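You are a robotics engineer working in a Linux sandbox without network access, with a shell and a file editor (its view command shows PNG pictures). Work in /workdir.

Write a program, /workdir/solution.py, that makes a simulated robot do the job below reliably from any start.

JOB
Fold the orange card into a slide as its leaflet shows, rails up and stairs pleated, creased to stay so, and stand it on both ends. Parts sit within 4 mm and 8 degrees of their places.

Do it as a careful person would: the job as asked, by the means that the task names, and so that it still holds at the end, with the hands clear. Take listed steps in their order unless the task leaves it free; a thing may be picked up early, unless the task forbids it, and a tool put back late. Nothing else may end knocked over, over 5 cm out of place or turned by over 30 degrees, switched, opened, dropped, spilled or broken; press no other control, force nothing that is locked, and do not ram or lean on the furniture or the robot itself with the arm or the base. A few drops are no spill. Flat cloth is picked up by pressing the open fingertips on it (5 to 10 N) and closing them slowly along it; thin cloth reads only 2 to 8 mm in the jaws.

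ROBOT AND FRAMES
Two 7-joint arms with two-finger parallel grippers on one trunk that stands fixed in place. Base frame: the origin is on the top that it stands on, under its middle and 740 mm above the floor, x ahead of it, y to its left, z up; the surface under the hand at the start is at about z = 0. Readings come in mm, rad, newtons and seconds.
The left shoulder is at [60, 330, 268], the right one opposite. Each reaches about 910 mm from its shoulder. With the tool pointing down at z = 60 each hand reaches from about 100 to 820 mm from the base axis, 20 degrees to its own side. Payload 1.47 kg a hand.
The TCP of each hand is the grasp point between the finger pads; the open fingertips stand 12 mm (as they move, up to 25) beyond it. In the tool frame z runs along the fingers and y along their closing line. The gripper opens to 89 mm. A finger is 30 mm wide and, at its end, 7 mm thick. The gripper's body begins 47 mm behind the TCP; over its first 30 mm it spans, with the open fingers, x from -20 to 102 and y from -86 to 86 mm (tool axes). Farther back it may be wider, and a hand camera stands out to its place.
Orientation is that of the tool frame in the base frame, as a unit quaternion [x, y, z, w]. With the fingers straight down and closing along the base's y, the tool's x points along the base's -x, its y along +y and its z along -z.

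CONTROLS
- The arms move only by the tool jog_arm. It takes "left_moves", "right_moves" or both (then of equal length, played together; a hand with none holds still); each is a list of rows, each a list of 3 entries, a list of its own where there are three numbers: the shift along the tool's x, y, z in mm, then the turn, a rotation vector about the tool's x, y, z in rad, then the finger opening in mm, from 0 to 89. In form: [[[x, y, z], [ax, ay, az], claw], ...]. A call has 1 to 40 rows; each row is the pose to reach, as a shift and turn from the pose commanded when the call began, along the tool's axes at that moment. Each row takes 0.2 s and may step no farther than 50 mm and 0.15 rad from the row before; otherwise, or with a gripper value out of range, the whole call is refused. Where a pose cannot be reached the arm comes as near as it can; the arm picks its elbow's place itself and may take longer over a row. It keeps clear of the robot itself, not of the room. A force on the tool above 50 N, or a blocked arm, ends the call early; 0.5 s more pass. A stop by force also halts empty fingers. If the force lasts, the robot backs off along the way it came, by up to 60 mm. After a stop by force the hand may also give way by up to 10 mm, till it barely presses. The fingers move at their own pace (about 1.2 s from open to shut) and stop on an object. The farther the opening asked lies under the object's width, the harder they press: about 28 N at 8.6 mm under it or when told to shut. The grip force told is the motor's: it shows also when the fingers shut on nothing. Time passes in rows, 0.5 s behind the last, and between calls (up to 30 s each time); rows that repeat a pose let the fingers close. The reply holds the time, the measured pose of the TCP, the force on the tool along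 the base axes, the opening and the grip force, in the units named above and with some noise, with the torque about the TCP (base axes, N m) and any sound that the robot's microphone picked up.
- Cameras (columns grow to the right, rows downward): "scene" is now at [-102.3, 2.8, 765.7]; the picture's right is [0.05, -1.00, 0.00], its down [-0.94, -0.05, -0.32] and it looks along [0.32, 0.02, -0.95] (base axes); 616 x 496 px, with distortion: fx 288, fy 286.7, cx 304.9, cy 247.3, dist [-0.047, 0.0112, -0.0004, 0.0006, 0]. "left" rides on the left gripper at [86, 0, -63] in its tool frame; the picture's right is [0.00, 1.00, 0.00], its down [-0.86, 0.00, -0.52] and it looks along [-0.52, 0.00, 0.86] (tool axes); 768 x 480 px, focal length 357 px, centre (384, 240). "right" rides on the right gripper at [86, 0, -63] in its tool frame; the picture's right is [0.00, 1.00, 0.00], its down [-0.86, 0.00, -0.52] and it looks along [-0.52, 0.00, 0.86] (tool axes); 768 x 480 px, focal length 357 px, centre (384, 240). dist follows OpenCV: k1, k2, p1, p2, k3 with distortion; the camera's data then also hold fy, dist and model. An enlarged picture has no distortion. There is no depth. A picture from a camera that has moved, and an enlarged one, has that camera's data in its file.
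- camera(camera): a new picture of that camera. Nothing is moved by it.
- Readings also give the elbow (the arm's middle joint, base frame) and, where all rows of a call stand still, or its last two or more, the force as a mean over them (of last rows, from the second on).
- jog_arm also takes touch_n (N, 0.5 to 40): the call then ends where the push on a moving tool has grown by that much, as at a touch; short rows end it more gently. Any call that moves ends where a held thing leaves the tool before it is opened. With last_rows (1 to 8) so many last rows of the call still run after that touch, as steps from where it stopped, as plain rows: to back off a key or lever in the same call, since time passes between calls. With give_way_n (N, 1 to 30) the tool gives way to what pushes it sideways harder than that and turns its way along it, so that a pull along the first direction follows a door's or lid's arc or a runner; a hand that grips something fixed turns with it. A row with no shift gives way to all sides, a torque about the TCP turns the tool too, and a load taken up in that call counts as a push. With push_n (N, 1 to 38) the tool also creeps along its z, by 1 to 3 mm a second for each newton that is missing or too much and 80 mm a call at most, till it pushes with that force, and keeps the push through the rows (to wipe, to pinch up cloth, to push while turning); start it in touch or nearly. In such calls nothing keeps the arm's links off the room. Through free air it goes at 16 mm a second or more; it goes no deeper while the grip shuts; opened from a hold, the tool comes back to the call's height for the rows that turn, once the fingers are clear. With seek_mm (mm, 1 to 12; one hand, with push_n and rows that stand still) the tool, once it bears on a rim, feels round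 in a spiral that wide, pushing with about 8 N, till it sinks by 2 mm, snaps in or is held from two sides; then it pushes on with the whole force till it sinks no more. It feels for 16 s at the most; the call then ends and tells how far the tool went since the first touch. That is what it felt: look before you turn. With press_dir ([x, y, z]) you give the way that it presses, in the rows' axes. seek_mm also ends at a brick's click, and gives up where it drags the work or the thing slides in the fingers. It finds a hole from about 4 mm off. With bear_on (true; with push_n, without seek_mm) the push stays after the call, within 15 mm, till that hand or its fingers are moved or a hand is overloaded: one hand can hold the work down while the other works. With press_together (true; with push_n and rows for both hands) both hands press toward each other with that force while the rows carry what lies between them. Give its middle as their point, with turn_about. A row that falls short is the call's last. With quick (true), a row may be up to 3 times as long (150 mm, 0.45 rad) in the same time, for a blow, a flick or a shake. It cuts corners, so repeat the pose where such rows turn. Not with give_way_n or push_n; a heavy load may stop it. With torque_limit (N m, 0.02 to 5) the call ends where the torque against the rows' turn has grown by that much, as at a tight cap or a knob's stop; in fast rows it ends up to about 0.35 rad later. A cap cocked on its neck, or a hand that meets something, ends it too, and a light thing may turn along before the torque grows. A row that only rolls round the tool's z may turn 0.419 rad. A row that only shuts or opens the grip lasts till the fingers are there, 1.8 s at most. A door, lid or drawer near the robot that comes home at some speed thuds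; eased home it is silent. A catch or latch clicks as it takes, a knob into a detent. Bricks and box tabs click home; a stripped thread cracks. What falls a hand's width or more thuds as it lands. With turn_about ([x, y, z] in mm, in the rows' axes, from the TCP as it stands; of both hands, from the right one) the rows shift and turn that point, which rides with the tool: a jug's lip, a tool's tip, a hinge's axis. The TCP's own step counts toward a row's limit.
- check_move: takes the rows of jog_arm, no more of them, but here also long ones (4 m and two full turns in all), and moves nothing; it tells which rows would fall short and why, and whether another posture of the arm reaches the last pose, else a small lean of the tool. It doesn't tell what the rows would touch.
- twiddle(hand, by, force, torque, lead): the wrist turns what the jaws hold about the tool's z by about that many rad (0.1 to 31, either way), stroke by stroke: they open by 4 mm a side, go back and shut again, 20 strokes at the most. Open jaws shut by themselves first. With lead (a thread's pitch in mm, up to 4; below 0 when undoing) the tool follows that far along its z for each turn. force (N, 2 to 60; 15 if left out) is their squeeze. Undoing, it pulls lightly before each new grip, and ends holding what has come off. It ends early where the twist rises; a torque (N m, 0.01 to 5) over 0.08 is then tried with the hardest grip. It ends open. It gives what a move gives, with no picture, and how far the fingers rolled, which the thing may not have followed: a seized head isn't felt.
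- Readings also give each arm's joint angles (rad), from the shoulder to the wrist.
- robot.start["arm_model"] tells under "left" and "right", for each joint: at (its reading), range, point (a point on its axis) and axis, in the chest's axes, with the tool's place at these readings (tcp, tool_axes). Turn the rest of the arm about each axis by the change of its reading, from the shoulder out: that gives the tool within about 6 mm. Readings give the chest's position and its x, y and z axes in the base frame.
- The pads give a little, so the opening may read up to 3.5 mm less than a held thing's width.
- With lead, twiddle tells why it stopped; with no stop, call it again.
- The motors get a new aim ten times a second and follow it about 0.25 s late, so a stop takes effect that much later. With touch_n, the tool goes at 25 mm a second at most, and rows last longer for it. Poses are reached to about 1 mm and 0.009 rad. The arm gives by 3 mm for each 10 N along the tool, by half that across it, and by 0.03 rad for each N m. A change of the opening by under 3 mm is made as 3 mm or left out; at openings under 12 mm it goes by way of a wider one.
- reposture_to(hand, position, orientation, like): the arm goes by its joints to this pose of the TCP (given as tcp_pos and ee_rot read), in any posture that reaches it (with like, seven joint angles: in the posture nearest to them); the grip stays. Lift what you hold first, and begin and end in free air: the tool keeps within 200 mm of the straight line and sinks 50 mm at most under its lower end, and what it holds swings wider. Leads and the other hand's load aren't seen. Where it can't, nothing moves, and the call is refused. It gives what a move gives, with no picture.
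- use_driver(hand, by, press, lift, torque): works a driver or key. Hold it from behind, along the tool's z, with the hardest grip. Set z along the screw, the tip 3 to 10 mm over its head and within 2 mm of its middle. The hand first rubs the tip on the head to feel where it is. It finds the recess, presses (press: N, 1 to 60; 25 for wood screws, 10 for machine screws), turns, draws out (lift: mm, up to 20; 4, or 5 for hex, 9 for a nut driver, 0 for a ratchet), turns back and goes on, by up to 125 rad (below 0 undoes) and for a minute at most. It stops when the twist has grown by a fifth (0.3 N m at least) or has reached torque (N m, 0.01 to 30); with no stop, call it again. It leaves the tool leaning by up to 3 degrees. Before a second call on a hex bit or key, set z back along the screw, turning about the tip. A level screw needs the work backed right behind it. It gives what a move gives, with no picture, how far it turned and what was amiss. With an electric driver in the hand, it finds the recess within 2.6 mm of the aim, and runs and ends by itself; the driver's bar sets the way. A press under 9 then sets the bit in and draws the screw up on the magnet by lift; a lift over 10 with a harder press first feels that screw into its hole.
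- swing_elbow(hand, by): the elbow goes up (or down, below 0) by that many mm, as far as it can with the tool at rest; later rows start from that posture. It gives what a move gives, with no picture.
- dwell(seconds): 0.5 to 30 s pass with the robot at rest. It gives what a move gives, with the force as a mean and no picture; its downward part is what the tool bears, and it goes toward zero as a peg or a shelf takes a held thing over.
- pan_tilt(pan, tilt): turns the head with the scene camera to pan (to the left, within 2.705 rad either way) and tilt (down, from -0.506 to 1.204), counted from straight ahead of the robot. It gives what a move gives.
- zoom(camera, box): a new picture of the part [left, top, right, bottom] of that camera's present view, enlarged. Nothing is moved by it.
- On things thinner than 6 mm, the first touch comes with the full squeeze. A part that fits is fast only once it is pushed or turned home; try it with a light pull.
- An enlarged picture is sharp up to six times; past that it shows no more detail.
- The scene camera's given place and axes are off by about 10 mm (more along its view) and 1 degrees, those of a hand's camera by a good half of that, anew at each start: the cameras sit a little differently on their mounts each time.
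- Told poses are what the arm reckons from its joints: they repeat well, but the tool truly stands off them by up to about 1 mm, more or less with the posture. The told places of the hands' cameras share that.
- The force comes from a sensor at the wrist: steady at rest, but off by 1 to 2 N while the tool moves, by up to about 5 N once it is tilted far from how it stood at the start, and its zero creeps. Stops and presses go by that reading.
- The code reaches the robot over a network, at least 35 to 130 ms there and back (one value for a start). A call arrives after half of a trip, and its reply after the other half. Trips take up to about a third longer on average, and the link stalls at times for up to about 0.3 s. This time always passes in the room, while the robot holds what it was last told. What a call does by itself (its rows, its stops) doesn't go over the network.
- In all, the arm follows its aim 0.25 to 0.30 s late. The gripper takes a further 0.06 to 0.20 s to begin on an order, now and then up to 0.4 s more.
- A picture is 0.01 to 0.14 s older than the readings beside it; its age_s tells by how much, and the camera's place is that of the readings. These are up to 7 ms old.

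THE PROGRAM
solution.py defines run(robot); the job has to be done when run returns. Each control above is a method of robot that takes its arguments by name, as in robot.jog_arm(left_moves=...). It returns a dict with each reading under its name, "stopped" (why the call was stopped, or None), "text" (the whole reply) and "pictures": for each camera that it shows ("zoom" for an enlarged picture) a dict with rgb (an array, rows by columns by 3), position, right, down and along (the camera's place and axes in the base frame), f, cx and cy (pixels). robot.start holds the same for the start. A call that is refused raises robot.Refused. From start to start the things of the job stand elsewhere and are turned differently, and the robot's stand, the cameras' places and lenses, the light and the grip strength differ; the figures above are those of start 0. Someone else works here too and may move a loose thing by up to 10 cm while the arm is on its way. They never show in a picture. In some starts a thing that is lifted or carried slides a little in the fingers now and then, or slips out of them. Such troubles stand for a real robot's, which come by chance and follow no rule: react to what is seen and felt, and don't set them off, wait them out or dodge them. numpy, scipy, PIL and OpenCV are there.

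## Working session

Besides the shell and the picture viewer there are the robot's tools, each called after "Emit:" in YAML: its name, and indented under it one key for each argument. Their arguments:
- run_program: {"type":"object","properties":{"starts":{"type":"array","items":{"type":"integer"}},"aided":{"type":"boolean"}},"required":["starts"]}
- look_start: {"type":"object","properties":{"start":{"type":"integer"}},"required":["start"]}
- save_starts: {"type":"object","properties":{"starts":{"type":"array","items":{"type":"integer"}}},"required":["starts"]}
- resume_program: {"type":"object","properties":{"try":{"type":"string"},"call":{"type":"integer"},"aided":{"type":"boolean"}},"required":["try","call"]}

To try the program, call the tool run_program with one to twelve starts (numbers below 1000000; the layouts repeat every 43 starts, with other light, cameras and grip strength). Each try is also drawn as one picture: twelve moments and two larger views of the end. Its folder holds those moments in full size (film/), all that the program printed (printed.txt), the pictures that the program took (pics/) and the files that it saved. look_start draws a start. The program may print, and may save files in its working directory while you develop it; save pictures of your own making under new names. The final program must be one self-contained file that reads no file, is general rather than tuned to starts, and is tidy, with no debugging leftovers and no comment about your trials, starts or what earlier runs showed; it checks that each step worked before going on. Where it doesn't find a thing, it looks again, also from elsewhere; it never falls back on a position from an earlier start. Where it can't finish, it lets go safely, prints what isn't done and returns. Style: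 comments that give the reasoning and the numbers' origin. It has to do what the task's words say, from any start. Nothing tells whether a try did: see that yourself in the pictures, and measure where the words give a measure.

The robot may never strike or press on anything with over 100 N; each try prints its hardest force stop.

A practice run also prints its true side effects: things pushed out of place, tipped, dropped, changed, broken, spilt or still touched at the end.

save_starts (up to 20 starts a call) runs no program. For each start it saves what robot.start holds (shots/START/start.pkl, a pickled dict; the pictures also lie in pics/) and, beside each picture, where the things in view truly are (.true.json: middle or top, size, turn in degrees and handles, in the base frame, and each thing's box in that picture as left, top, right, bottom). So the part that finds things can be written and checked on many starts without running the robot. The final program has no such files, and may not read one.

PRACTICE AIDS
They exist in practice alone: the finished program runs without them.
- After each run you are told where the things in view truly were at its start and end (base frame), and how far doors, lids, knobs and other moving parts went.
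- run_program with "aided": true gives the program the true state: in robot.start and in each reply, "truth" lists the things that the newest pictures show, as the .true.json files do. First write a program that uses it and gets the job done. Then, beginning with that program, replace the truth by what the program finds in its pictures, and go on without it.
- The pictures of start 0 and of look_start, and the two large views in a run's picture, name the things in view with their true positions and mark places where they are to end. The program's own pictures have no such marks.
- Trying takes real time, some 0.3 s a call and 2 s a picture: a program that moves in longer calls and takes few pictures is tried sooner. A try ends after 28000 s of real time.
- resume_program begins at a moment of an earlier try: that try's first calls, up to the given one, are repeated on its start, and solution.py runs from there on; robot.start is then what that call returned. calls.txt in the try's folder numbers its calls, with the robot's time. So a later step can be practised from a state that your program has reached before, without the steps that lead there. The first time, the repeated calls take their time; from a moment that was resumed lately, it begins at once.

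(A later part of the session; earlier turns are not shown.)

```bash
cd /workdir && cat src/j_stand.py src/k_job.py
```

```text
# --------------------------------------------------------------------------------------- standing it up

CLEAR = 32.                                             # the opening with which the fingers draw off the platform
BEARING = 29.           # fingers that reach so far under the platform still bear it level once they open
FEET = [0, 6], np.outer([0, CUTS[-1]], X)[:, None]      # the two ends: their panels and their places on the flat card


def feet_of(panels):
    return apply(panels[FEET[0]], FEET[1])[:, 0]


def settled(folds, fresh=None):
    """The folds once the slide bears its own weight. The top riser then gives 3.2 degrees from where it hung when it
    was freshly pleated, and by its lever the middle riser 0.43 times as much. What has opened already stays open."""
    platform = max(PLATFORM_STANDS - folds[0], 0)
    riser = max((folds if fresh is None else fresh)[1] + 3.2 - folds[1], 0)
    return folds + [platform, riser, 0, .43 * riser, 0, 0, 0, 0]


def standing(folds):
    """The platform's frame when the slide stands along x with the middle between its ends at the origin."""
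    feet = feet_of(panel_frames(folds, PLATFORM))
    span = feet[1] - feet[0]
    return turn(Y, np.arctan2(span[2], span[0])) @ shift(*-feet.mean(0))


def on_its_side(card, up):
    """The anchor's frame when the card lies about the origin with that side (1 for +y, -1 for -y) up."""
    return shift(z=HALF + THICK / 2) @ turn(X, up * np.pi / 2) @ shift(*-card_balls(card.folds, card.anchor)[:, :3].mean(0))


def setting_way(tool):
    back = tool @ shift(z=-70)
    return [shift(z=120) @ tool, tool, back, shift(z=120) @ back]


def setting_postures(rig, hand, rest, grip):
    """Postures from which the hand can put the card down well inside the table and away from everything, as
    (worth, posture), best first. rest is the anchor's frame about the origin, and grip the tool's in that."""
    card, room = rig.card, rig.room
    spots = rig.random.uniform([-500, -700, -np.pi], [700, 700, np.pi], (20000, 3))
    frames = on_table(*spots.T) @ rest
    tools = frames @ grip
    outline = apply(frames, card_balls(card.folds, card.anchor)[:, :3])
    # The wrist lies 270 mm behind the TCP, and works well from 250 to 680 mm off the shoulder.
    wrist = (tools @ shift(z=-270))[:, :3, 3]
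    far = np.linalg.norm(wrist - hand.arm.points[1], axis=-1)
    space = np.min([room.to_things(outline).min(-1), -room.beyond_edge(outline).max(-1) - 40, room.to_things(wrist) - 40,
                    hand_room(room, tools, CLEAR) + 30, far - 250, 680 - far], 0)
    good = np.flatnonzero(space > 2 * MARGIN)
    if not len(good):
        return []
    good = np.resize(good, 2400)
    ways = np.array(setting_way(tools[good]))
    q, miss = hand.arm.solve(ways[0], hand.arm.seeds(len(good), rig.random), 30)
    q, good, ways = q[miss < .5], good[miss < .5], ways[:, miss < .5]
    worth = rig.worth(hand, q, route(ways, 40), CLEAR) + np.minimum(space[good], 80) / 2 - 2 * abs(q - hand.q).sum(-1)
    return [(worth[i], q[i]) for i in np.argsort(-worth)[:12] if worth[i] > -np.inf]


def standing_postures(rig, hand):
    return setting_postures(rig, hand, standing(settled(rig.card.folds)), side_pinch(PLATFORM_MIDDLE, hand.sign, BEARING))


def pass_to_setter(rig, stairs):
    """Leaves the slide with the hand that can better stand it, pinched in the middle of the platform: a carried card
    creeps in the fingers by about 1 mm a metre, and they must not get on to a crease."""
    holder, folder = (best_worth(standing_postures(rig, hand)) for hand in (stairs.holder, stairs.folder))
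    if holder > folder + 10:
        stairs.hand_over(PLATFORM_MIDDLE)
    stairs.hand_over(PLATFORM_MIDDLE, BEARING)
    rig.park(stairs.folder)


def lower(rig, hand, tool, folds):
    """Lowers the slide to about that pose, till its stairs are seen to have given to those folds.

    A crease that opens does not close again. Each mm too low opens the top riser by 0.8 degrees, and each mm that the
    slide drops from the fingers by 0.3. The stairs' foot tells the height far better than the table does."""
    def foot(folds):
        return feet_of(tool @ hanging.frame @ panel_frames(folds, PLATFORM))[1, 2]

    hanging = rig.card
    # The arm moves in steps of about 1 mm, and less than half of that cannot be told from the pictures' noise.
    enough = max(foot(folds) - .8, foot(hanging.folds) + .5)
    for z in np.arange(2, -4.1, -.75):
        rig.go(hand, shift(z=z) @ tool, mm=1.5)
        seen = hanging.fitted([rig.view(hand.side)], np.zeros(6), np.array([10, 6, 0, 2.6, 0, 0, 0, 0]), reach=6)
        if foot(seen.folds) > enough:
            return


def release(rig):
    """Opens the holding fingers, gently at first, and draws them off the card."""
    card, hand = rig.card, rig.card.holder
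    rig.card = Card(hand.at @ card.frame, card.folds, card.anchor)
    rig.grip(hand, 6)
    rig.grip(hand, CLEAR)
    rig.go(hand, hand.aim @ shift(z=-70), mm=6)


def stand(rig, exacting):
    """Carries the slide level, as tilting opens its creases, and stands it on the table. If exacting, a slide whose
    folds have opened on the way all the same is not put down."""
    def look():
        return inspect(rig, [rig.view(hand.side)], 2., 2. * ACROSS, [0, 1]).learn()

    hand = rig.card.holder
    fresh = look().folds
    rig.travel(hand, [q for _, q in standing_postures(rig, hand)], level=True)
    above = hand.aim
    spot = above @ rig.card.frame @ inv(standing(settled(fresh)))
    spot = on_table(*spot[:2, 3], heading(spot))
    for height in (20, 8):
        card = look()
        if exacting and (card.folds[:2] > settled(fresh)[:2] + (3, 0)).any():
            rig.go(hand, above, mm=15)
            raise Trouble('the folds have opened on the way')
        folds = settled(card.folds, fresh)
        tool = spot @ standing(folds) @ inv(card.frame)
        rig.go(hand, shift(z=height) @ tool, mm=15)
    lower(rig, hand, tool, folds)
    rig.card.folds = folds
    release(rig)
    card = rig.card.fitted([rig.view(hand.side)], [3, 3, 3, .03, .03, .03], 4. * ACROSS, reach=15)
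    rig.go(hand, shift(z=120) @ hand.aim)
    rig.park(hand)
    panels = card.panels()
    if card.match < FOUND or abs(feet_of(panels)[:, 2]).max() > 6 or abs(panels[PLATFORM][2, 1]) > .1:
        raise Trouble('the slide does not stand on both ends')
    rig.card = card


# ---------------------------------------------------------------------------------------- the whole job

def pick_up(rig):
    """Finds the fallen slide, on either side, on its ends or upside down on its rails, and takes it by its platform.

    Each hand takes the side of the card that it works on. Close to the table it has to come in at a slant."""
    def way(hand, slant):
        grip = turn(Z, slant, (PLATFORM_MIDDLE, hand.sign * (HALF - DEEP / 2), 0)) @ side_pinch(PLATFORM_MIDDLE, hand.sign)
        return setting_way(rig.card.panels()[PLATFORM] @ grip)[::-1]

    def worth(choice):
        return best_worth(rig.postures(choice[0], way(*choice), JAWS, 120)) - 40 * abs(choice[1])

    card = rig.card = Card(NOWHERE, rig.card.folds, PLATFORM)
    upside_down = shift(-CUTS[1] * 3 / 4, 0, RAIL) @ turn(X, np.pi) @ panel_frames(card.folds)[PLATFORM]
    rests = on_its_side(card, 1), on_its_side(card, -1), standing(card.folds), upside_down
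    sway, bend = [5, 5, 5, .03, .03, .03], 2. * ACROSS
    locate(rig, [Card(rest, card.folds, PLATFORM) for rest in rests], sway, bend)
    # At a slant of 0.5 rad the fingers just fit between the platform's creases.
    hand, slant = max(itertools.product(rig.hands, (0, .5, -.5)), key=worth)
    rig.reach(hand, way(hand, slant), JAWS)
    views = []
    for step in (0, 1):
        rig.go(hand, way(hand, slant)[step])
        views.append(rig.view(hand.side))
        card = rig.card.fitted(views, sway, bend, reach=15)
        if card.match < FOUND:
            raise Trouble('the fallen card is not where it was seen')
        rig.card = card
    _, before, pinch, lifted = way(hand, slant)
    rig.take_hold(hand, before, pinch, JAWS)
    rig.card = Card(inv(pinch) @ card.frame, card.folds, PLATFORM, hand)
    rig.go(hand, lifted, mm=15)


def carry_on(rig, exacting):
    """Takes the job from wherever it stands to its end."""
    if not rig.card.holder:
        (pick_up if len(bent(rig.card)) else fetch)(rig)
    if rig.card.anchor == CHUTE:
        chute = Chute(rig)
        chute.raise_rails()
        chute.bend_platform()
    stairs = Stairs(rig)
    stairs.pleat_all()
    stairs.mend_platform()
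    pass_to_setter(rig, stairs)
    stand(rig, exacting)


def back_off(rig):
    """After a trouble, notes whether the card is still held, and draws the free fingers away from it."""
    rig.settle()
    card = rig.card
    balls = moved(card.panels()[card.anchor], card_balls(card.folds, card.anchor))
    if card.holder and not rig.holds(card.holder):
        rig.card = Card(NOWHERE, card.folds)
    for hand in rig.hands:
        if hand is not rig.card.holder:
            rig.grip(hand, max(hand.gap, JAWS))
            fingers = moved(hand.at, hand_balls(hand.gap)[:FINGER_BALLS])
            if hand is not card.holder and ball_gaps(fingers[:, :3], fingers[:, 3], balls[:, :3], balls[:, 3]) < 2 * MARGIN:
                rig.go(hand, hand.aim @ shift(z=-70), mm=10)


def lay_down(rig):
    """Lays the held card on its side on a free spot. A hand that holds the chute's foot lies level, and stays 40 mm up."""
    card, hand = rig.card, rig.card.holder
    grip = inv(card.frame)
    up = np.sign(grip[1, 0] - grip[1, 2])           # the camera or the wrist is to be on top
    rest = shift(z=2 if card.anchor == PLATFORM else 40) @ on_its_side(card, up)
    rig.park(rig.other(hand))
    rig.travel(hand, [q for _, q in setting_postures(rig, hand, rest, grip)])
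    rig.go(hand, shift(z=-120) @ hand.aim, mm=15)
    release(rig)
    rig.go(hand, shift(z=120) @ hand.aim)


def run(robot):
    rig, trouble = Rig(robot), None
    for attempt in range(6):
        try:
            if trouble:
                back_off(rig)
            carry_on(rig, exacting=attempt < 3)
            print('The slide stands on both ends.')
            break
        except (Trouble, robot.Refused) as new:
            print(f'Trouble: {(trouble := new)}.')
    else:
        with suppress(Trouble, robot.Refused):
            back_off(rig)
            if rig.card.holder:
                lay_down(rig)
            for hand in rig.hands if rig.room else []:
                rig.park(hand)
        print('Not done: the slide does not stand' + (', and a hand still holds the card.' if rig.card.holder else '.'))
    for fold in unmade(rig.card):
        print(f'Not done: the {FOLD_NAMES[fold]} is folded by {abs(rig.card.folds[fold]):.0f} degrees only.')
```

```bash
cd /workdir && cat src/i_fold.py
```

```text
# ---------------------------------------------------------------------------------------------- folding
# A crease bent to q degrees and held there springs back to 0.6 (q - 10) + 6; it settles with a time constant of 4 s.
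# Towards the printed face it goes as far as the fingers allow; the other way the card stops it at 140, which leaves 84.

HOLD = 12.
DEEP = 14.              # how deep the strip is pinched from its side
PLATFORM_GRIP = 177.    # 2 mm clear of the platform's crease; the top riser needs 11 of the other 12 mm to fold fully
PLATFORM_MIDDLE = 182.
# The platform is bent so far that it stands 6 degrees past the leaflet's angle: a flatter slide loads its top riser more.
PLATFORM_BEND, PLATFORM_STANDS = -86., -47.8
RAIL_GRIP = 40.         # close to the holding fingers, so that the card cannot twist between them
ASTRIDE_RAIL = RAIL + 2 * 8
STOP = 5.               # the holding fingers sit so far off the middle; their edge then stops a rail at 148 degrees
# For each fold of the stairs: how far past the crease the fingers begin, and the stairs' folds that the hand goes
# through; the last of them is held. Finished creases are soft, so for the last two the pleats above are first
# gathered, which makes them firm. None leaves a fold as it is.
PLEATS = {1: (16, [(-144,)]),
          2: (19, [(None, 152.5)]),
          3: (16, [(None, None, -143)]),
          4: (19, [(-120, 120, -125), (-140, 130, -100), (-140, 130, -100, 148)]),
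          5: (15, [(-130, 130, -130, 130), (-140, 125, -140, 125), (-140, 125, -140, 125, -153)])}
LAST = max(PLEATS)
SET = np.array([-52., -84., 88., -84., 88., -84., 89., 89.])        # where the folds spring back to, while the card hangs
EASED = np.array([-53., -88., 93., -88., 93., -88., 66., 66.])      # and where the fingers let go of them
# Where the card is folded, for the left hand as first hand: x, y, heading, z, and the roll towards the other hand.
# A search on the arms' model found these to leave both arms the most room; the later ones serve where a wall is near.
CHUTE_STAGES = [(330, -110, -.8, 530, .9), (370, 240, -.45, 530, .9), (230, 110, -.45, 530, .9), (180, 100, -.45, 530, .9)]
STAIRS_STAGES = [(240, 120, 0, 540, 0), (180, -100, 0, 540, 0), (240, 120, .45, 480, 0), (120, -250, -.45, 540, 0)]
LEAST = np.array([36., 78., 81., 78., 81., 78., 84., 84.])          # a fold is taken as made from these angles on


def side_pinch(x, side, depth=DEEP, height=0., gap=THICK):
    """The tool in the flat card's frame, coming from one side, its tips so deep inside the strip's edge."""
    return fingers_at(np.array([x, side * (HALF - depth), height]), -side * Y, X, gap)


def with_folds(folds, changes):
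    return np.array([changes.get(i) if changes.get(i) is not None else fold for i, fold in enumerate(folds)])


def swing(base, anchor, panel, grip, stages):
    """The poses of a hand that grips a panel while the folds go through the stages, 5 degrees a step."""
    poses = []
    for a, b in zip(stages, stages[1:]):
        count = int(np.ceil(max(abs(b - a).max(), abs((b - a).sum()), 1) / 5))
        poses += [base @ panel_frames(folds, anchor)[panel] @ grip for folds in np.linspace(a, b, count + 1)[1:]]
    return poses


def inspect(rig, views, mm=3., bend=4., doubtful=()):
    """Fits the held card to the views. Between the pads it can only have slid and turned in its own plane. If it does
    not fit well within so many mm, it is looked for farther off, and with the doubtful folds half open and flat."""
    held = rig.card
    if not rig.holds(held.holder):
        raise Trouble('the card has left the fingers')

    def fit(shares, far, bend):
        folds = with_folds(held.folds, {fold: share * held.folds[fold] for fold, share in zip(doubtful, shares)})
        return Card(held.frame, folds, held.anchor, held.holder).fitted(views, [far, far, .5, .01, .01, far / 100], bend, 4 * far)

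    fits = [fit((), mm, bend)]
    if fits[0].match < SURE:
        wide = with_folds(bend * np.ones(8), dict.fromkeys(doubtful, 20))
        fits.append(fit((), 2 * mm + 4, bend))
        fits += [fit(shares, 3., wide) for shares in itertools.product((1, .5, 0), repeat=len(doubtful)) if shares]
    card = max(fits, key=lambda rival: rival.merit)
    if card.match < FOUND:
        raise Trouble('the card is not as it should be in the hand')
    rig.card = card
    return card


def bent(card):
    return np.flatnonzero(abs(card.folds) > 20)


def unmade(card):
    return np.flatnonzero(card.folds * np.sign(LEAFLET) < LEAST)


def usable_stages(rig, first, stages, ways):
    """Yields the stages, mirrored as need be, and places round them: first where both hands have ample room for their
    ways, then the tight ones, best first."""
    nearby = np.tile(stages, (4, 1)) + rig.random.uniform(-1, 1, (4 * len(stages), 5)) * (100, 150, .4, 40, 0)
    tight = []
    for x, y, yaw, z, roll in [*stages, *nearby]:
        stage = on_table(x, first.sign * y, first.sign * yaw, z) @ turn(X, -first.sign * roll)
        worth = min(best_worth(rig.postures(hand, way, gap, seeds=80)) for hand, way, gap in ways(stage))
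        if worth > 30:
            yield stage
        elif worth > -np.inf:
            tight.append((worth, stage))
    yield from (stage for _, stage in sorted(tight, key=lambda entry: -entry[0]))


def take_stage(rig, first, stages, ways):
    """Brings the holding hand, and then the free one, to the start of its way at a stage."""
    free = rig.other(rig.card.holder)
    rig.park(free)
    for stage in itertools.islice(usable_stages(rig, first, stages, ways), 4):
        with suppress(NoWay):
            for hand, way, gap in ways(stage):
                rig.reach(hand, way, gap if hand is free else 0)
            return
        rig.park(free)
    raise NoWay('the hands find no place to work together')


class Chute:
    """The work done while the first hand holds the chute's foot: it rolls the card about its length to offer it to the
    second hand, which comes from the side."""

    def __init__(self, rig):
        self.rig, self.holder = rig, rig.card.holder
        self.helper, self.side = rig.other(self.holder), -self.holder.sign
        self.facing, self.angle = np.sign(rig.card.frame[0, 1]), np.pi / 2
        self.stage = None
        take_stage(rig, self.holder, CHUTE_STAGES, self.ways)
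        # Views from three rolls of either hand tell the card's seat apart from the camera's error.
        views = [self.view(look, tilt) for look, tilt in ((-np.pi / 2, .6), (-np.pi / 2, 0), (0, -.6), (np.pi / 2, 0))]
        inspect(rig, views, 5., self.loose_folds(), bent(rig.card)).learn()

    def ways(self, stage):
        """Takes that stage, and gives for each hand the outline of all that it will do there and its opening."""
        self.stage, grip, holding = stage, foot_pinch(self.facing), []
        for rail, angles in ((-self.side, (.5, .75, 1)), (self.side, (.75, .5, .25, 0))):
            holding += [self.rolled(np.pi * a) @ grip for a in angles]
            over = with_folds(FLAT, {RAIL_FOLD[rail]: 120})
            holding += swing(self.rolled(np.pi * angles[-1]), RAIL_FOLD[rail] + 1, CHUTE, grip, [FLAT, over, FLAT])[3::4]
        helping = [self.look_from(np.pi * a) for a in (-.5, 0, .5, 0)] + [stage @ side_pinch(RAIL_GRIP, self.side)]
        helping += swing(stage, CHUTE, PLATFORM, side_pinch(PLATFORM_GRIP, self.side), [FLAT, 2 * LEAFLET])[::4]
        return (self.holder, holding + [holding[-1] @ shift(z=-70)], JAWS), (self.helper, helping, JAWS)

    def rolled(self, angle):
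        """The card with its printed face up at 0, towards the helper at a quarter turn and down at half a turn."""
        return self.stage @ turn(X, -self.side * angle)

    def roll_to(self, angle):
        seat = inv(self.rig.card.frame)
        self.rig.go(self.holder, *[self.rolled(a) @ seat for a in np.linspace(self.angle, angle, 4)[1:]])
        self.angle = angle

    def look_from(self, angle):
        return self.rolled(np.pi / 2) @ shift(120) @ turn(Z, angle) @ fingers_at(X * 15 + Z * 115, -Z, X)

    def view(self, angle=np.pi / 2, tilt=0.):
        self.rig.go(self.helper, self.look_from(angle))
        self.roll_to(np.pi / 2 + tilt)
        return self.rig.view(self.helper.side)

    def offer(self, rail):
        """Rolls the card till that rail is the helper's, and gives the card's frame; it may have slid on the way."""
        view = self.view(tilt=-rail * self.side * np.pi / 2)
        return inspect(self.rig, [view], bend=self.loose_folds() / 4).panels()[CHUTE]

    def take_hold(self, frame, x, side, depth=DEEP):
        """The helper pinches the card from the side. Gives the pose to which it is to go back."""
        away, pinch = (frame @ side_pinch(x, side, far) for far in (-70, depth))
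        self.rig.take_hold(self.helper, away, pinch, JAWS)
        return away

    def make_stop(self, frame, rail):
        """While the helper holds the card, the holder sets its fingers where they stop that rail."""
        rig, grip = self.rig, shift(y=-rail * STOP) @ foot_pinch(self.facing)
        rig.card = Card(inv(self.helper.at) @ frame, rig.card.folds, CHUTE, self.helper)
        rig.grip(self.holder, 8)
        rig.take_hold(self.holder, self.holder.aim, frame @ grip, 8, mm=3)
        rig.card = Card(inv(grip), rig.card.folds, CHUTE, self.holder)

    def start_rail(self, rail):
        """The helper pinches the rail and the holder rolls the chute about the crease, as far as the finger between
        them allows. That breaks the crease, which is too stiff for a mere push."""
        rig, holder, helper, fold = self.rig, self.holder, self.helper, RAIL_FOLD[rail]
        frame = self.offer(rail)
        away = self.take_hold(frame, RAIL_GRIP, rail, -7)
        self.make_stop(frame, rail)
        grip = inv(rig.card.frame)
        flat, over, eased = (with_folds(rig.card.folds, {fold: angle}) for angle in (0, 118, EASED[fold]))
        rig.card.folds = eased
        rig.follow(holder, swing(frame, fold + 1, CHUTE, grip, [flat, over]))
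        rig.wait(HOLD / 2)
        rig.follow(holder, swing(frame, fold + 1, CHUTE, grip, [over, eased]))
        rig.grip(helper, 12)
        rig.go(helper, away, mm=12)
        rig.follow(holder, swing(frame, fold + 1, CHUTE, grip, [eased, flat]))

    def crease_rail(self, rail):
        """The helper's upper finger pushes the rail over while the lower one passes under the chute; then they
        squeeze the rail down on the holder's finger."""
        rig, helper, fold, gap = self.rig, self.helper, RAIL_FOLD[rail], 15.5
        frame = self.offer(rail)
        # The upper pad runs 9 mm over the chute, so that the rail's edge cannot slip under it and jam.
        away, near, over, level = (frame @ side_pinch(RAIL_GRIP, rail, depth, height - gap / 2, gap)
                                   for depth, height in ((-70, 9), (-12, 9), (13, 9), (13, 11)))
        rig.go(helper, away, gap=gap)
        rig.go(helper, near, mm=12)
        rig.follow(helper, route([near, over], mm=2))
        rig.play(helper, [level] * 3, 5)
        rig.wait(HOLD)
        rig.grip(helper, 44)
        rig.go(helper, away, mm=12)
        rig.card.folds[fold] = SET[fold]
        # A rail's slant shows best against the background, from half sideways.
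        views = [self.view(tilt=.8 * rail * self.side * way) for way in (-1, 1)]
        inspect(rig, views, bend=self.loose_folds(), doubtful=[fold])

    def reseat(self, rail):
        frame = self.offer(rail)
        away = self.take_hold(frame, PLATFORM_MIDDLE, rail)
        self.make_stop(frame, rail)
        self.rig.grip(self.helper, JAWS)
        self.rig.go(self.helper, away, mm=12)

    def raise_rails(self):
        """A rail that stays short is creased twice more at most, with the stop set anew."""
        for rail in (-self.side, self.side):
            fold = RAIL_FOLD[rail]
            for attempt in range(3):
                if self.rig.card.folds[fold] > SET[fold] - 3.5:
                    break
                if fold not in bent(self.rig.card):
                    self.start_rail(rail)
                elif attempt:
                    self.reseat(rail)
                self.crease_rail(rail)

    def loose_folds(self):
        return np.where(abs(self.rig.card.folds) > 20, 8., .5)

    def bend_platform(self):
        """The helper pinches the platform, bends it down and keeps the card."""
        rig, holder, helper = self.rig, self.holder, self.helper
        frame, grip = self.offer(self.side), side_pinch(PLATFORM_GRIP, self.side)
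        self.take_hold(rig.card.panels()[PLATFORM], PLATFORM_GRIP, self.side)
        flat, over, eased = (with_folds(rig.card.folds, {0: angle}) for angle in (None, PLATFORM_BEND, EASED[0]))
        rig.card.folds = eased
        rig.follow(helper, swing(frame, CHUTE, PLATFORM, grip, [flat, over]))
        rig.wait(HOLD)
        rig.follow(helper, swing(frame, CHUTE, PLATFORM, grip, [over, eased]))
        rig.card = Card(inv(grip), eased, PLATFORM, helper)
        rig.grip(holder, 12)
        rig.go(holder, holder.aim @ shift(z=-70), mm=10)


class Stairs:
    """The work done while the second hand holds the platform level; the first one faces it and pleats."""

    def __init__(self, rig):
        self.rig, self.holder = rig, rig.card.holder
        self.folder, self.side = rig.other(self.holder), -self.holder.sign
        take_stage(rig, self.folder, STAIRS_STAGES, self.ways)
        self.look(5., [fold for fold in bent(rig.card) if ACROSS[fold]][-3:]).learn()
        self.reseat(1.3)

    def ways(self, stage):
        """The folder needs a posture that serves for all folds, which roll it by 265 degrees."""
        pleating = []
        for fold in PLEATS:
            before, _, folding, _, after = self.moves(stage, fold, with_folds(EASED, dict.fromkeys(range(fold, 6), 0)))
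            pleating += [before, *folding[::6], folding[-1], after]
        before, _, pressing, _ = self.pressing(stage, EASED)
        return (self.holder, [stage @ inv(self.rig.card.frame)], JAWS), (self.folder, pleating + [before, pressing[-1]], JAWS)

    def reseat(self, mm):
        """A card that has slid in the fingers has them on a crease or in a fold's way. The hands pass it to and fro till
        it sits right to so many mm. The arms' poses are off by the same amount each time, so a miss is allowed for."""
        aim = PLATFORM_GRIP
        for attempt in range(3):
            slid = self.rig.card.frame @ side_pinch(PLATFORM_GRIP, -self.side)
            if abs(slid[0, 3]) < mm and abs(slid[2, 3]) < 4 and np.linalg.norm(rotvec(slid)) < .04:
                return
            aim += np.clip(slid[0, 3], -1.5, 1.5) if attempt else 0
            self.hand_over(PLATFORM_MIDDLE)
            self.hand_over(aim)

    def look(self, mm, doubtful):
        """Either hand sees the strip edge on, which tells the folds; the two together also tell how deep it sits."""
        views = [self.rig.view(hand.side) for hand in (self.folder, self.holder)]
        return inspect(self.rig, views, mm, np.where(abs(self.rig.card.folds) > 4, 6., 1.) * ACROSS, doubtful)

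    def moves(self, base, fold, folds, extra=0.):
        """The folder's poses for one fold: before the card, pinching it, folding, easing, and before it again."""
        past, stages = PLEATS[fold]
        grip = side_pinch(CUTS[fold + 1] + past + 15, self.side)
        stages = [with_folds(folds, dict(enumerate(stage, 1))) for stage in stages]
        stages[-1][fold] += extra * np.sign(SET[fold])
        eased = np.where((np.arange(8) <= fold) & (stages[-1] != folds), EASED, folds)
        start, back = base @ panel_frames(folds, PLATFORM)[fold + 1] @ grip, shift(z=-45)
        easing = swing(base, PLATFORM, fold + 1, grip, [stages[-1], eased])
        return [start @ back, start, swing(base, PLATFORM, fold + 1, grip, [folds] + stages), easing, easing[-1] @ back]

    def pleat(self, fold, extra=0.):
        """Makes one fold, and tells by how much it is seen to be short."""
        rig, folder, card = self.rig, self.folder, self.rig.card
        # The fingers reach up to 21 mm past the next crease; they open for what bend it has, and press it flat.
        gap = 14 + 2 * 21 * np.tan(np.radians(self.next_bend(fold)))
        flattened = with_folds(card.folds, {fold + 1: 0} if fold < LAST else {})
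        before, pinch, folding, easing, after = self.moves(card.panels()[PLATFORM], fold, flattened, extra)
        with suppress(Missed):
            rig.take_hold(folder, before, pinch, gap)
            card.folds = (card.folds + flattened) / 2
            card.folds[1:fold + 1] = SET[1:fold + 1]
            rig.follow(folder, folding)
            rig.wait(HOLD)
            rig.follow(folder, easing)
            rig.grip(folder, gap)
            rig.go(folder, after, mm=10)
        return abs(SET[fold]) - abs(self.look(2., range(max(1, fold - 2), fold + 1)).folds[fold])

    def next_bend(self, fold):
        return abs(self.rig.card.folds[fold + 1]) * (fold < LAST)

    def pleat_all(self):
        """Makes the folds from the top down. Should the card slide in the folder's fingers, folds above can give way;
        those that can still be pinched are made anew, and the last pleat gathers the others again."""
        done = []
        for _ in range(12):
            wanting = [fold for fold in unmade(self.rig.card) if fold in PLEATS]
            due = [fold for fold in wanting if self.next_bend(fold) < 50 and done.count(fold) < 3]
            if not due and done[-1:] == [LAST] and (not wanting or done[-2:] == [LAST, LAST]):
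                return
            done.append(fold := min(due, default=LAST))
            short = self.pleat(fold)
            # Fingers that sit 1 mm off bend a fold 2 degrees less. The farther down it is, the less well that is seen.
            if .4 * (fold + 1) < short < 10:
                if fold == 1:
                    self.reseat(.5)
                self.pleat(fold, min(short / .6, 8))

    def pressing(self, base, folds):
        """The folder's poses for closing the platform's fold again, with its upper finger on a rail's edge: before the
        card, astride the rail with 8 mm to spare, pressing, and easing off. The finger drags the rail along, so it
        moves 1 mm inward while it bears, and never outward."""
        spare, touching, bearing = (side_pinch(110, self.side, depth, RAIL + mm - ASTRIDE_RAIL / 2, ASTRIDE_RAIL)
                                    for depth, mm in ((10, 8), (10, 0), (11, 0)))
        over, eased = (with_folds(folds, {0: angle}) for angle in (PLATFORM_BEND + 3, EASED[0]))
        start, end = (base @ panel_frames(stage, PLATFORM)[CHUTE] for stage in (folds, eased))
        off = end @ shift(z=8) @ bearing
        return (start @ spare @ shift(z=-45), start @ spare, [start @ touching] + swing(base, PLATFORM, CHUTE, bearing, [folds, over]),
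                swing(base, PLATFORM, CHUTE, bearing, [over, eased]) + [off] * 3 + route([off, off @ shift(z=-45)], mm=10))

    def mend_platform(self):
        """The platform's fold opens where the strip's end has swung against the chute, or a finger has sat on its crease."""
        rig, folder = self.rig, self.folder
        for _ in range(2):
            if rig.card.folds[0] < PLATFORM_STANDS:
                return
            self.reseat(1.3)
            before, start, pressing, easing = self.pressing(rig.card.panels()[PLATFORM], rig.card.folds)
            rig.go(folder, before, gap=ASTRIDE_RAIL)
            rig.go(folder, start, mm=12)
            rig.follow(folder, pressing)
            rig.wait(HOLD)
            rig.follow(folder, easing)
            rig.card.folds[0] = SET[0]
            self.look(1., [0])

    def hand_over(self, x, depth=DEEP):
        """The folder pinches the platform at x, as deep as the other fingers allow, and becomes the holder."""
        rig, folder, holder = self.rig, self.folder, self.holder
        tips = apply(inv(rig.card.frame), np.outer([-15, 15], X) + tip(THICK) * Z)
        grip = side_pinch(x, self.side, min(depth, HALF - (self.side * tips[:, 1]).max() - 4))
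        pinch = rig.card.panels()[PLATFORM] @ grip
        rig.take_hold(folder, pinch @ shift(z=-55), pinch, 14)
        rig.card = Card(inv(grip), rig.card.folds, PLATFORM, folder)
        self.holder, self.folder, self.side = folder, holder, -self.side
        rig.grip(holder, 14)
        rig.go(holder, holder.aim @ shift(z=-55), mm=10)
        self.look(1., [0])
```

```bash
cd /workdir && cat src/b_card.py && cat dev/r5.py && cat dev/r1.py && cat dev/dbg.py
```

```text
# ------------------------------------------------------------------------------------------------- card
# The card's frame lies in its mid-plane: x runs from the chute's foot to the stairs' foot and z stands on
# the printed face. Sizes were measured in enlarged pictures. A fold counts positive towards the printed face.

THICK, HALF, RAIL = 1.8, 24., 17.                # thickness, half the strip's width, a rail's height
CUTS = (0., 160., 204., 232., 260., 288., 316., 344.)     # the chute's foot, six creases, the stairs' foot
TREAD = 28.
# Panel 0 is the chute, 1 the platform, 2 to 6 the stairs, 7 and 8 the rails at +y and -y. Fold i turns panel i + 1.
PANELS = [np.array([[a, -HALF, 0], [b, -HALF, 0], [b, HALF, 0], [a, HALF, 0]]) for a, b in zip(CUTS, CUTS[1:])]
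PANELS += [np.array([[3, s * HALF, 0], [156, s * HALF, 0], [149, s * (HALF + RAIL), 0], [15, s * (HALF + RAIL), 0]])[::s]
           for s in (1, -1)]
CREASES = [((x, 0, 0), -Y) for x in CUTS[1:-1]] + [((0, s * HALF, 0), s * X) for s in (1, -1)]
RAIL_FOLD = {1: 6, -1: 7}
CHUTE, PLATFORM = 0, 1
FOLD_NAMES = ('platform', 'top riser', 'upper tread', 'middle riser', 'lower tread', 'bottom riser',
              'left rail', 'right rail')
LEAFLET = np.array([-42., -94., 94., -94., 94., -94., 92., 92.])        # the finished slide's folds
FLAT = np.zeros(8)
ACROSS = np.arange(8) < 6                        # the folds that run across the strip


def panel_frames(folds, anchor=CHUTE):
    """For each panel the pose that takes it from the flat card to the folded one; the anchor stays put."""
    frames = [np.eye(4)]
    for i, (point, axis) in enumerate(CREASES):
        frames.append(frames[i if i < 6 else 0] @ turn(axis, np.radians(folds[i]), point))
    return inv(frames[anchor]) @ np.array(frames)


def rim_points(step):
    """Points along every panel's rim: panel, place, direction of the rim and outward direction."""
    rows = []
    for index, corners in enumerate(PANELS):
        for a, b in zip(corners, np.roll(corners, -1, 0)):
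            count = max(1, round(np.linalg.norm(b - a) / step))
            along = unit(b - a)
            rows += [(index, a + (b - a) * (k + .5) / count, along, np.cross(along, Z)) for k in range(count)]
    return [np.array(column) for column in zip(*rows)]


def card_balls(folds, anchor=CHUTE):
    """Balls (x, y, z, radius) that stand for the card when a way is checked."""
    panel, place, _, _ = rim_points(45.)
    points = apply(panel_frames(folds, anchor)[panel], place[:, None])[:, 0]
    return np.c_[points, np.full(len(points), 10.)]


def moved(frame, balls):
    return np.c_[apply(frame, balls[:, :3]), balls[:, 3]]


@_guard
def run(robot):
    stairs=_restore(robot,_CK)[0]; rig=stairs.rig; _T['rig']=rig
    global lower
    if _HIGH is not None:
        def lower(rig,hand,tool):
            rig.go(hand, shift(z=_HIGH) @ tool, mm=1.5); rig.card.fitted([rig.view(hand.side)], np.zeros(6), np.array([10, 6, 0, 2.6, 0, 0, 0, 0]), reach=6)
    stairs.mend_platform(); pass_to_setter(rig,stairs); stand(rig,True); print('END',rig.card.folds)
_CK='077_start90/ck432.pkl'
_HIGH=None
_run=run
_Rig=Rig.__init__
def _Rig2(self,robot): _Rig(self,_Count(robot)); _T['rig']=self
Rig.__init__=_Rig2
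@_guard
def run(robot):
    _T['ck']=1; _run(robot); print('END',_T['last']['time_s'],_T['rig'].card.folds)

# ---- development wrappers
import builtins as _b
def print(*a,**k):
    with open('log.txt','a') as f: _b.print(*a,file=f)
    if str(a[0]).startswith(('Trouble','Not done')): _b.print(*a)
import time as _time, pickle as _pickle
np.set_printoptions(precision=1, suppress=True, linewidth=200)
_NAMES=['platform','top riser','upper tread','middle riser','lower tread','bottom riser','far rail','near rail']
_T={'n':0,'last':None,'truth':{}}
_note=Rig.note
def _note2(self,reply):
    _T['last']=reply
    t=reply.get('truth')
    for th in ((t['things'] if isinstance(t,dict) else t) or []): _T['truth'][th['name'].replace('orange card slide ','')]=th
    r=_note(self,reply)
    if r and 'as much as was asked' not in r: print('   stopped:',r[:160])
    tx=reply.get('text') or ''
    if 'short' in tx or 'reach' in tx: print('   text:',' '.join(l for l in tx.splitlines() if 'short' in l or 'reach' in l)[:300])
    return r
Rig.note=_note2
_view=Rig.view
def _view2(self,name):
    cam=self.robot.camera
    def spy(**k):
        r=cam(**k); t=r.get('truth')
        for th in ((t['things'] if isinstance(t,dict) else t) or []): _T['truth'][th['name'].replace('orange card slide ','')]=th
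        return r
    class R:
        def __getattr__(s,a): return spy if a=='camera' else getattr(real,a)
    real=self.robot; self.robot=R()
    try: return _view(self,name)
    finally: self.robot=real
Rig.view=_view2
def _overlay(view,card):
    im=view.rgb.astype(np.uint8).copy()
    P=inv(view.frame)@view.hands.get(card.holder,np.eye(4))@card.frame@panel_frames(card.folds,card.anchor)
    panel,place,normal=outline_points(view,P)
    if len(panel):
        for p in view.pixels(apply(P[panel],place[:,None])[:,0]): cv2.circle(im,tuple(np.int32(np.round(p)).tolist()),1,(0,255,0),-1)
    return im
_fitted=Card.fitted
def _fitted2(self,views,*a,**k):
    sd=lambda h: getattr(h,'side',None)
    with open('fits.pkl','ab') as f: _pickle.dump(dict(n=_T['n']+1,card=(self.frame,self.folds,self.anchor,sd(self.holder)),a=a,k=k,truth=dict(_T['truth']),views=[dict(told=v.told,balls=v.balls,hands={sd(h):p for h,p in v.hands.items()},cam=(id(v.camera),v.camera.offset,v.camera.cover,v.camera.wood)) for v in views]),f)
    c=_fitted(self,views,*a,**k); _T['n']+=1; t=_T['truth']; err=''
    P=views[-1].hands.get(c.holder,np.eye(4))@c.frame@panel_frames(c.folds,c.anchor)
    if 'orange card slide' in t: err='chute err %s'%(apply(P[0],np.array([[80.,0,0]]))[0]-t['orange card slide']['centre'])
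    if 'bottom riser' in t: err+=' end err %s'%(apply(P[6],np.array([[330.,0,0]]))[0]-t['bottom riser']['centre'])
    step=inv(self.frame)@c.frame
    print(' fit%d t%.0f n%d match %.2f moved %s %s %s'%(_T['n'],_T['last']['time_s'],len(views),c.match,step[:3,3],np.degrees(rotvec(step)),err))
    if abs(c.folds).max()>10: print('     folds',c.folds,'true',[t.get(n,{}).get('now') for n in _NAMES] if t else '')
    keep=[(cam,cam.offset) for cam,_,_ in getattr(c,'mounts',[])]
    for cam,off,_ in getattr(c,'mounts',[]): cam.offset=off
    cv2.imwrite('fit%02d.jpg'%_T['n'],_overlay(views[-1],c)[...,::-1])
    for cam,off in keep: cam.offset=off
    return c
Card.fitted=_fitted2
class _Count:
    def __init__(s,robot,n=0): s.real=robot; _T['calls']=n
    def __getattr__(s,a):
        f=getattr(s.real,a)
        if a in ('start','Refused'): return f
        def g(*x,**k):
            try: r=f(*x,**k)
            except s.real.Refused as e: print("   refused",a,str(e)[:150]); raise
            _T["calls"]+=1; return r
        return g
class _P(_pickle.Pickler):
    def persistent_id(s,o):
        if isinstance(o,type) and globals().get(o.__name__) is o and o.__module__==Rig.__module__: return ('c',o.__name__)
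        if isinstance(o,_Count): return ('r',)
        if isinstance(o,np.ndarray) and o.nbytes>1e6:
            import os; f=os.path.abspath('big%x_%d.npy'%(id(o),o.size))
            if not os.path.exists(f): np.save(f,o.astype(np.float16) if o.dtype==np.float32 else o)
            return ('b',f)
def _restore(robot,path):
    n=int(path.split('ck')[-1][:-4]); r=_Count(robot,n)
    class U(_pickle.Unpickler):
        def persistent_load(s,p):
            if p[0]=='b': x=np.load(p[1]); return x.astype(np.float32) if x.dtype==np.float16 else x
            return globals()[p[1]] if p[0]=='c' else r
    _T['last']=robot.start
    return U(open('/workdir/runs/'+path,'rb')).load()
def _log(f,name):
    def g(*a,**k):
        if _T.get('ck') and 'plan' not in name: _P(open('ck%d.pkl'%_T['calls'],'wb')).dump(a)
        t=_time.process_time(); print('>',name,[getattr(x,'side',x) for x in a[1:] if not isinstance(x,(np.ndarray,list,Stroke))],'t%.0f'%_T['last']['time_s'],'call',_T.get('calls')); r=f(*a,**k)
        return r
    return g
for _n in ['study','locate','shove','take','stand','survey','pick_up','back_off','lay_down']:
    if _n in globals(): globals()[_n]=_log(globals()[_n],_n)
for _c,_ms in ((Chute,['__init__','start_rail','crease_rail','bend_platform']),(Stairs,['__init__','pleat','hand_over','mend_platform'])):
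    for _m in _ms: setattr(_c,_m,_log(getattr(_c,_m),_m))

def _guard(f):
    def g(robot):
        import traceback
        try: f(robot)
        except Exception as e:
            print(''.join(l for l in traceback.format_exc().splitlines(True) if '~~' not in l and '^^' not in l and 'r=f(*a' not in l and ', in g' not in l)[-900:]); _b.print('FAILED',repr(e)[:200])
    return g
def _trace(rig,cam,every=4,pics=False):
    """splits follow() into pieces and prints the true folds"""
    def follow(hand,poses):
        for i in range(0,len(poses),every):
            p=poses[i:i+every]; rig.play(hand,p+p[-1:]); r=rig.robot.camera(camera=cam); t={th['name'].replace('orange card slide ','') :th for th in (r['truth']['things'] if isinstance(r['truth'],dict) else r['truth'])}
            print('   ',i+len(p),[t.get(n,{}).get('now') for n in _NAMES],'gaps',[h.opening for h in rig.hands],'F',hand.force,'M',_T['last'][hand.side+'_ft_torque'],'off %.1f %.3f'%apart(hand.at,hand.aim))
    rig.follow=follow

def _peek(rig,cam):
    """prints the true folds at each hold"""
    old=rig.wait
    def wait(s):
        old(s)
        if s>2:
            r=rig.robot.camera(camera=cam() if callable(cam) else cam); t={th['name'].replace('orange card slide ','') :th for th in (r['truth']['things'] if isinstance(r['truth'],dict) else r['truth'])}
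            print('    held',[t.get(n,{}).get('now') for n in _NAMES],'gaps',[h.opening for h in rig.hands],'F',[h.force for h in rig.hands])
    return wait

_strokes=Search.strokes
def _strokes2(self):
    t=_time.process_time(); r=_strokes(self)
    print('  plan cpu %.0f'%(_time.process_time()-t))
    for k in r:
        a,b=k.frames[0],k.frames[-1]
        print('   stroke',k.hand.side,k.facing,round(k.place),'n',len(k.frames),'from',a[:2,3],'%.0f'%np.degrees(heading(a)),'to',b[:2,3],'%.0f'%np.degrees(heading(b)),'over %.0f'%overhang(self.room,b))
    return r
Search.strokes=_strokes2
```

```bash
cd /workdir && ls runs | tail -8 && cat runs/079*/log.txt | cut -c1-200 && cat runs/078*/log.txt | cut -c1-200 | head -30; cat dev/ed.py
```

```text
076_start90
076_start95
077_start105
077_start116
077_start86
077_start90
078_start90
079_start90
> mend_platform [] t975 call 432
 fit1 t1001 n2 match 0.98 moved [ 0.2 -0.  -0.7] [-0.1 -0.3 -0.1] chute err [ 0.2 -0.4  0.1] end err [ 0.2  1.  -0.5]
     folds [-54.2 -85.6  89.8 -84.4  88.3 -83.   86.4  86.2] true [-53.8, -86.3, 90.3, -84.5, 88.3, -83.5, 84.2, 88.5]
> hand_over [182.0, 29.0] t1001 call 439
 fit2 t1014 n2 match 0.96 moved [-0.1  0.4 -1. ] [-0.  -0.2 -0.1] chute err [-1.   0.  -0.7] end err [-0.2  1.2 -0.1]
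     folds [-53.4 -85.4  88.8 -83.7  88.  -83.4  86.4  86.2] true [-53.8, -86.3, 90.3, -84.5, 88.3, -83.5, 84.2, 88.5]
> stand [True] t1033 call 455
 fit3 t1033 n1 match 0.99 moved [ 0.1  1.9 -0.1] [ 0.3 -0.  -0.6] chute err [-0.4  1.  -0.5] end err [-0.2  0.6 -0.5]
     folds [-53.9 -85.6  89.1 -83.7  87.7 -83.2  86.4  86.2] true [-53.8, -86.3, 90.3, -84.5, 88.3, -83.5, 84.2, 88.5]
 fit4 t1039 n1 match 0.96 moved [0.9 0.5 0. ] [0.1 0.  0. ] chute err [-0.5  0.7 -1. ] end err [0.  0.3 0.2]
     folds [-53.2 -85.1  89.3 -83.5  87.5 -83.2  86.4  86.2] true [-52.8, -85.5, 90.0, -84.3, 88.2, -83.5, 84.2, 88.5]
 fit5 t1041 n1 match 0.96 moved [ 0.2  0.  -0.1] [-0.  -0.1  0.1] chute err [-0.   1.1 -1.5] end err [ 0.4  0.7 -0.4]
     folds [-53.1 -85.2  89.6 -83.7  87.4 -83.3  86.4  86.2] true [-52.8, -85.5, 90.0, -84.2, 88.2, -83.5, 84.2, 88.5]
 fit6 t1044 n1 match 0.98 moved [0. 0. 0.] [0. 0. 0.] chute err [-0.5  0.4 -1.1] end err [-0.   0.4 -0.3]
     folds [-48.7 -84.   89.6 -83.5  87.4 -83.3  86.4  86.2] true [-48.6, -84.4, 90.0, -83.8, 88.2, -83.4, 84.2, 88.5]
 fit7 t1046 n1 match 0.98 moved [0. 0. 0.] [0. 0. 0.] chute err [-0.7  1.3 -0.4] end err [ 0.3  0.9 -0.1]
     folds [-48.3 -83.2  89.6 -83.1  87.4 -83.3  86.4  86.2] true [-48.1, -83.5, 90.0, -83.5, 88.2, -83.4, 84.2, 88.5]
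 fit8 t1047 n1 match 0.98 moved [0. 0. 0.] [0. 0. 0.] chute err [-0.6  1.3 -0.4] end err [ 0.3  0.9 -0.1]
     folds [-48.3 -83.3  89.6 -83.1  87.4 -83.3  86.4  86.2] true [-48.1, -83.5, 90.0, -83.5, 88.2, -83.4, 84.2, 88.5]
 fit9 t1048 n1 match 0.98 moved [0. 0. 0.] [0. 0. 0.] chute err [-0.1  1.3 -1. ] end err [ 0.4  0.5 -0.3]
     folds [-47.8 -82.3  89.6 -82.8  87.4 -83.3  86.4  86.2] true [-47.7, -82.7, 90.0, -83.0, 88.2, -83.4, 84.2, 88.5]
 fit10 t1055 n1 match 0.96 moved [ 0.1 -0.1  1.6] [ 0.1  0.6 -0. ] chute err [-0.1  1.2 -0.9] end err [-0.3  0.4 -0.3]
     folds [-48.3 -82.   89.7 -82.3  87.8 -83.9  86.4  86.2] true [-47.7, -82.6, 90.0, -82.9, 88.2, -83.4, 84.2, 88.5]
END [-48.3 -82.   89.7 -82.3  87.8 -83.9  86.4  86.2]
> mend_platform [] t975 call 432
 fit1 t1000 n2 match 0.98 moved [ 0.2 -0.  -0.8] [-0.  -0.3 -0.1] chute err [ 0.2 -0.3 -0. ] end err [ 0.3  1.  -0.6]
     folds [-54.2 -85.6  89.8 -84.3  88.2 -82.9  86.4  86.2] true [-53.8, -86.3, 90.3, -84.5, 88.3, -83.5, 83.4, 88.5]
> hand_over [182.0, 29.0] t1000 call 439
 fit2 t1013 n2 match 0.96 moved [-0.3  0.3 -1.3] [-0.  -0.3 -0.1] chute err [-1.  -0.1 -0.1] end err [-0.2  1.2 -0.7]
     folds [-53.2 -85.6  88.9 -83.7  88.  -83.4  86.4  86.2] true [-53.7, -86.3, 90.3, -84.5, 88.3, -83.5, 83.4, 88.5]
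> stand [True] t1032 call 455
 fit3 t1038 n1 match 0.88 moved [ 1.2  2.4 -0. ] [ 0.3 -0.  -0.6] chute err [-1.2  0.8 -1. ] end err [-0.4  0.7 -1. ]
     folds [-53.3 -84.8  89.1 -83.5  87.4 -83.4  86.4  86.2] true [-53.1, -85.5, 90.1, -84.2, 88.2, -83.4, 83.4, 88.5]
 fit4 t1041 n1 match 0.98 moved [0.1 0.6 0.1] [ 0.1  0.1 -0.2] chute err [-0.7  0.5 -1.3] end err [-0.5  0.9 -0.1]
     folds [-53.2 -85.1  89.3 -83.5  87.5 -83.3  86.4  86.2] true [-53.0, -85.5, 90.1, -84.2, 88.2, -83.4, 83.4, 88.5]
 fit5 t1044 n1 match 0.98 moved [0. 0. 0.] [0. 0. 0.] chute err [-1.4  1.1 -1.3] end err [ 0.1  0.6 -0. ]
     folds [-49.7 -84.9  89.3 -83.7  87.5 -83.3  86.4  86.2] true [-49.3, -85.5, 90.1, -84.2, 88.2, -83.4, 83.4, 88.5]
 fit6 t1051 n1 match 0.99 moved [-4.8 -0.5 -3.6] [-0.   0.7  0.1] chute err [-0.8  2.2 -0.1] end err [0.3 1.1 0.1]
     folds [-47.9 -81.6  90.2 -82.6  87.8 -83.2  86.4  86.2] true [-47.8, -81.7, 90.0, -82.4, 88.2, -83.4, 83.4, 88.5]
END [-47.9 -81.6  90.2 -82.6  87.8 -83.2  86.4  86.2]
def sub(path, old, new, count=1):
    path='/workdir/src/'+path if '/' not in path else path
    s=open(path).read()
    assert s.count(old)>=1, (path, old[:70])
    assert count==0 or s.count(old)==1, ('not unique', path, old[:70])
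    open(path,'w').write(s.replace(old,new))
def between(path, a, b, new):
    path='/workdir/src/'+path if '/' not in path else path
    s=open(path).read(); i=s.index(a); j=s.index(b,i) if b else len(s)
    open(path,'w').write(s[:i]+new+s[j:])
```

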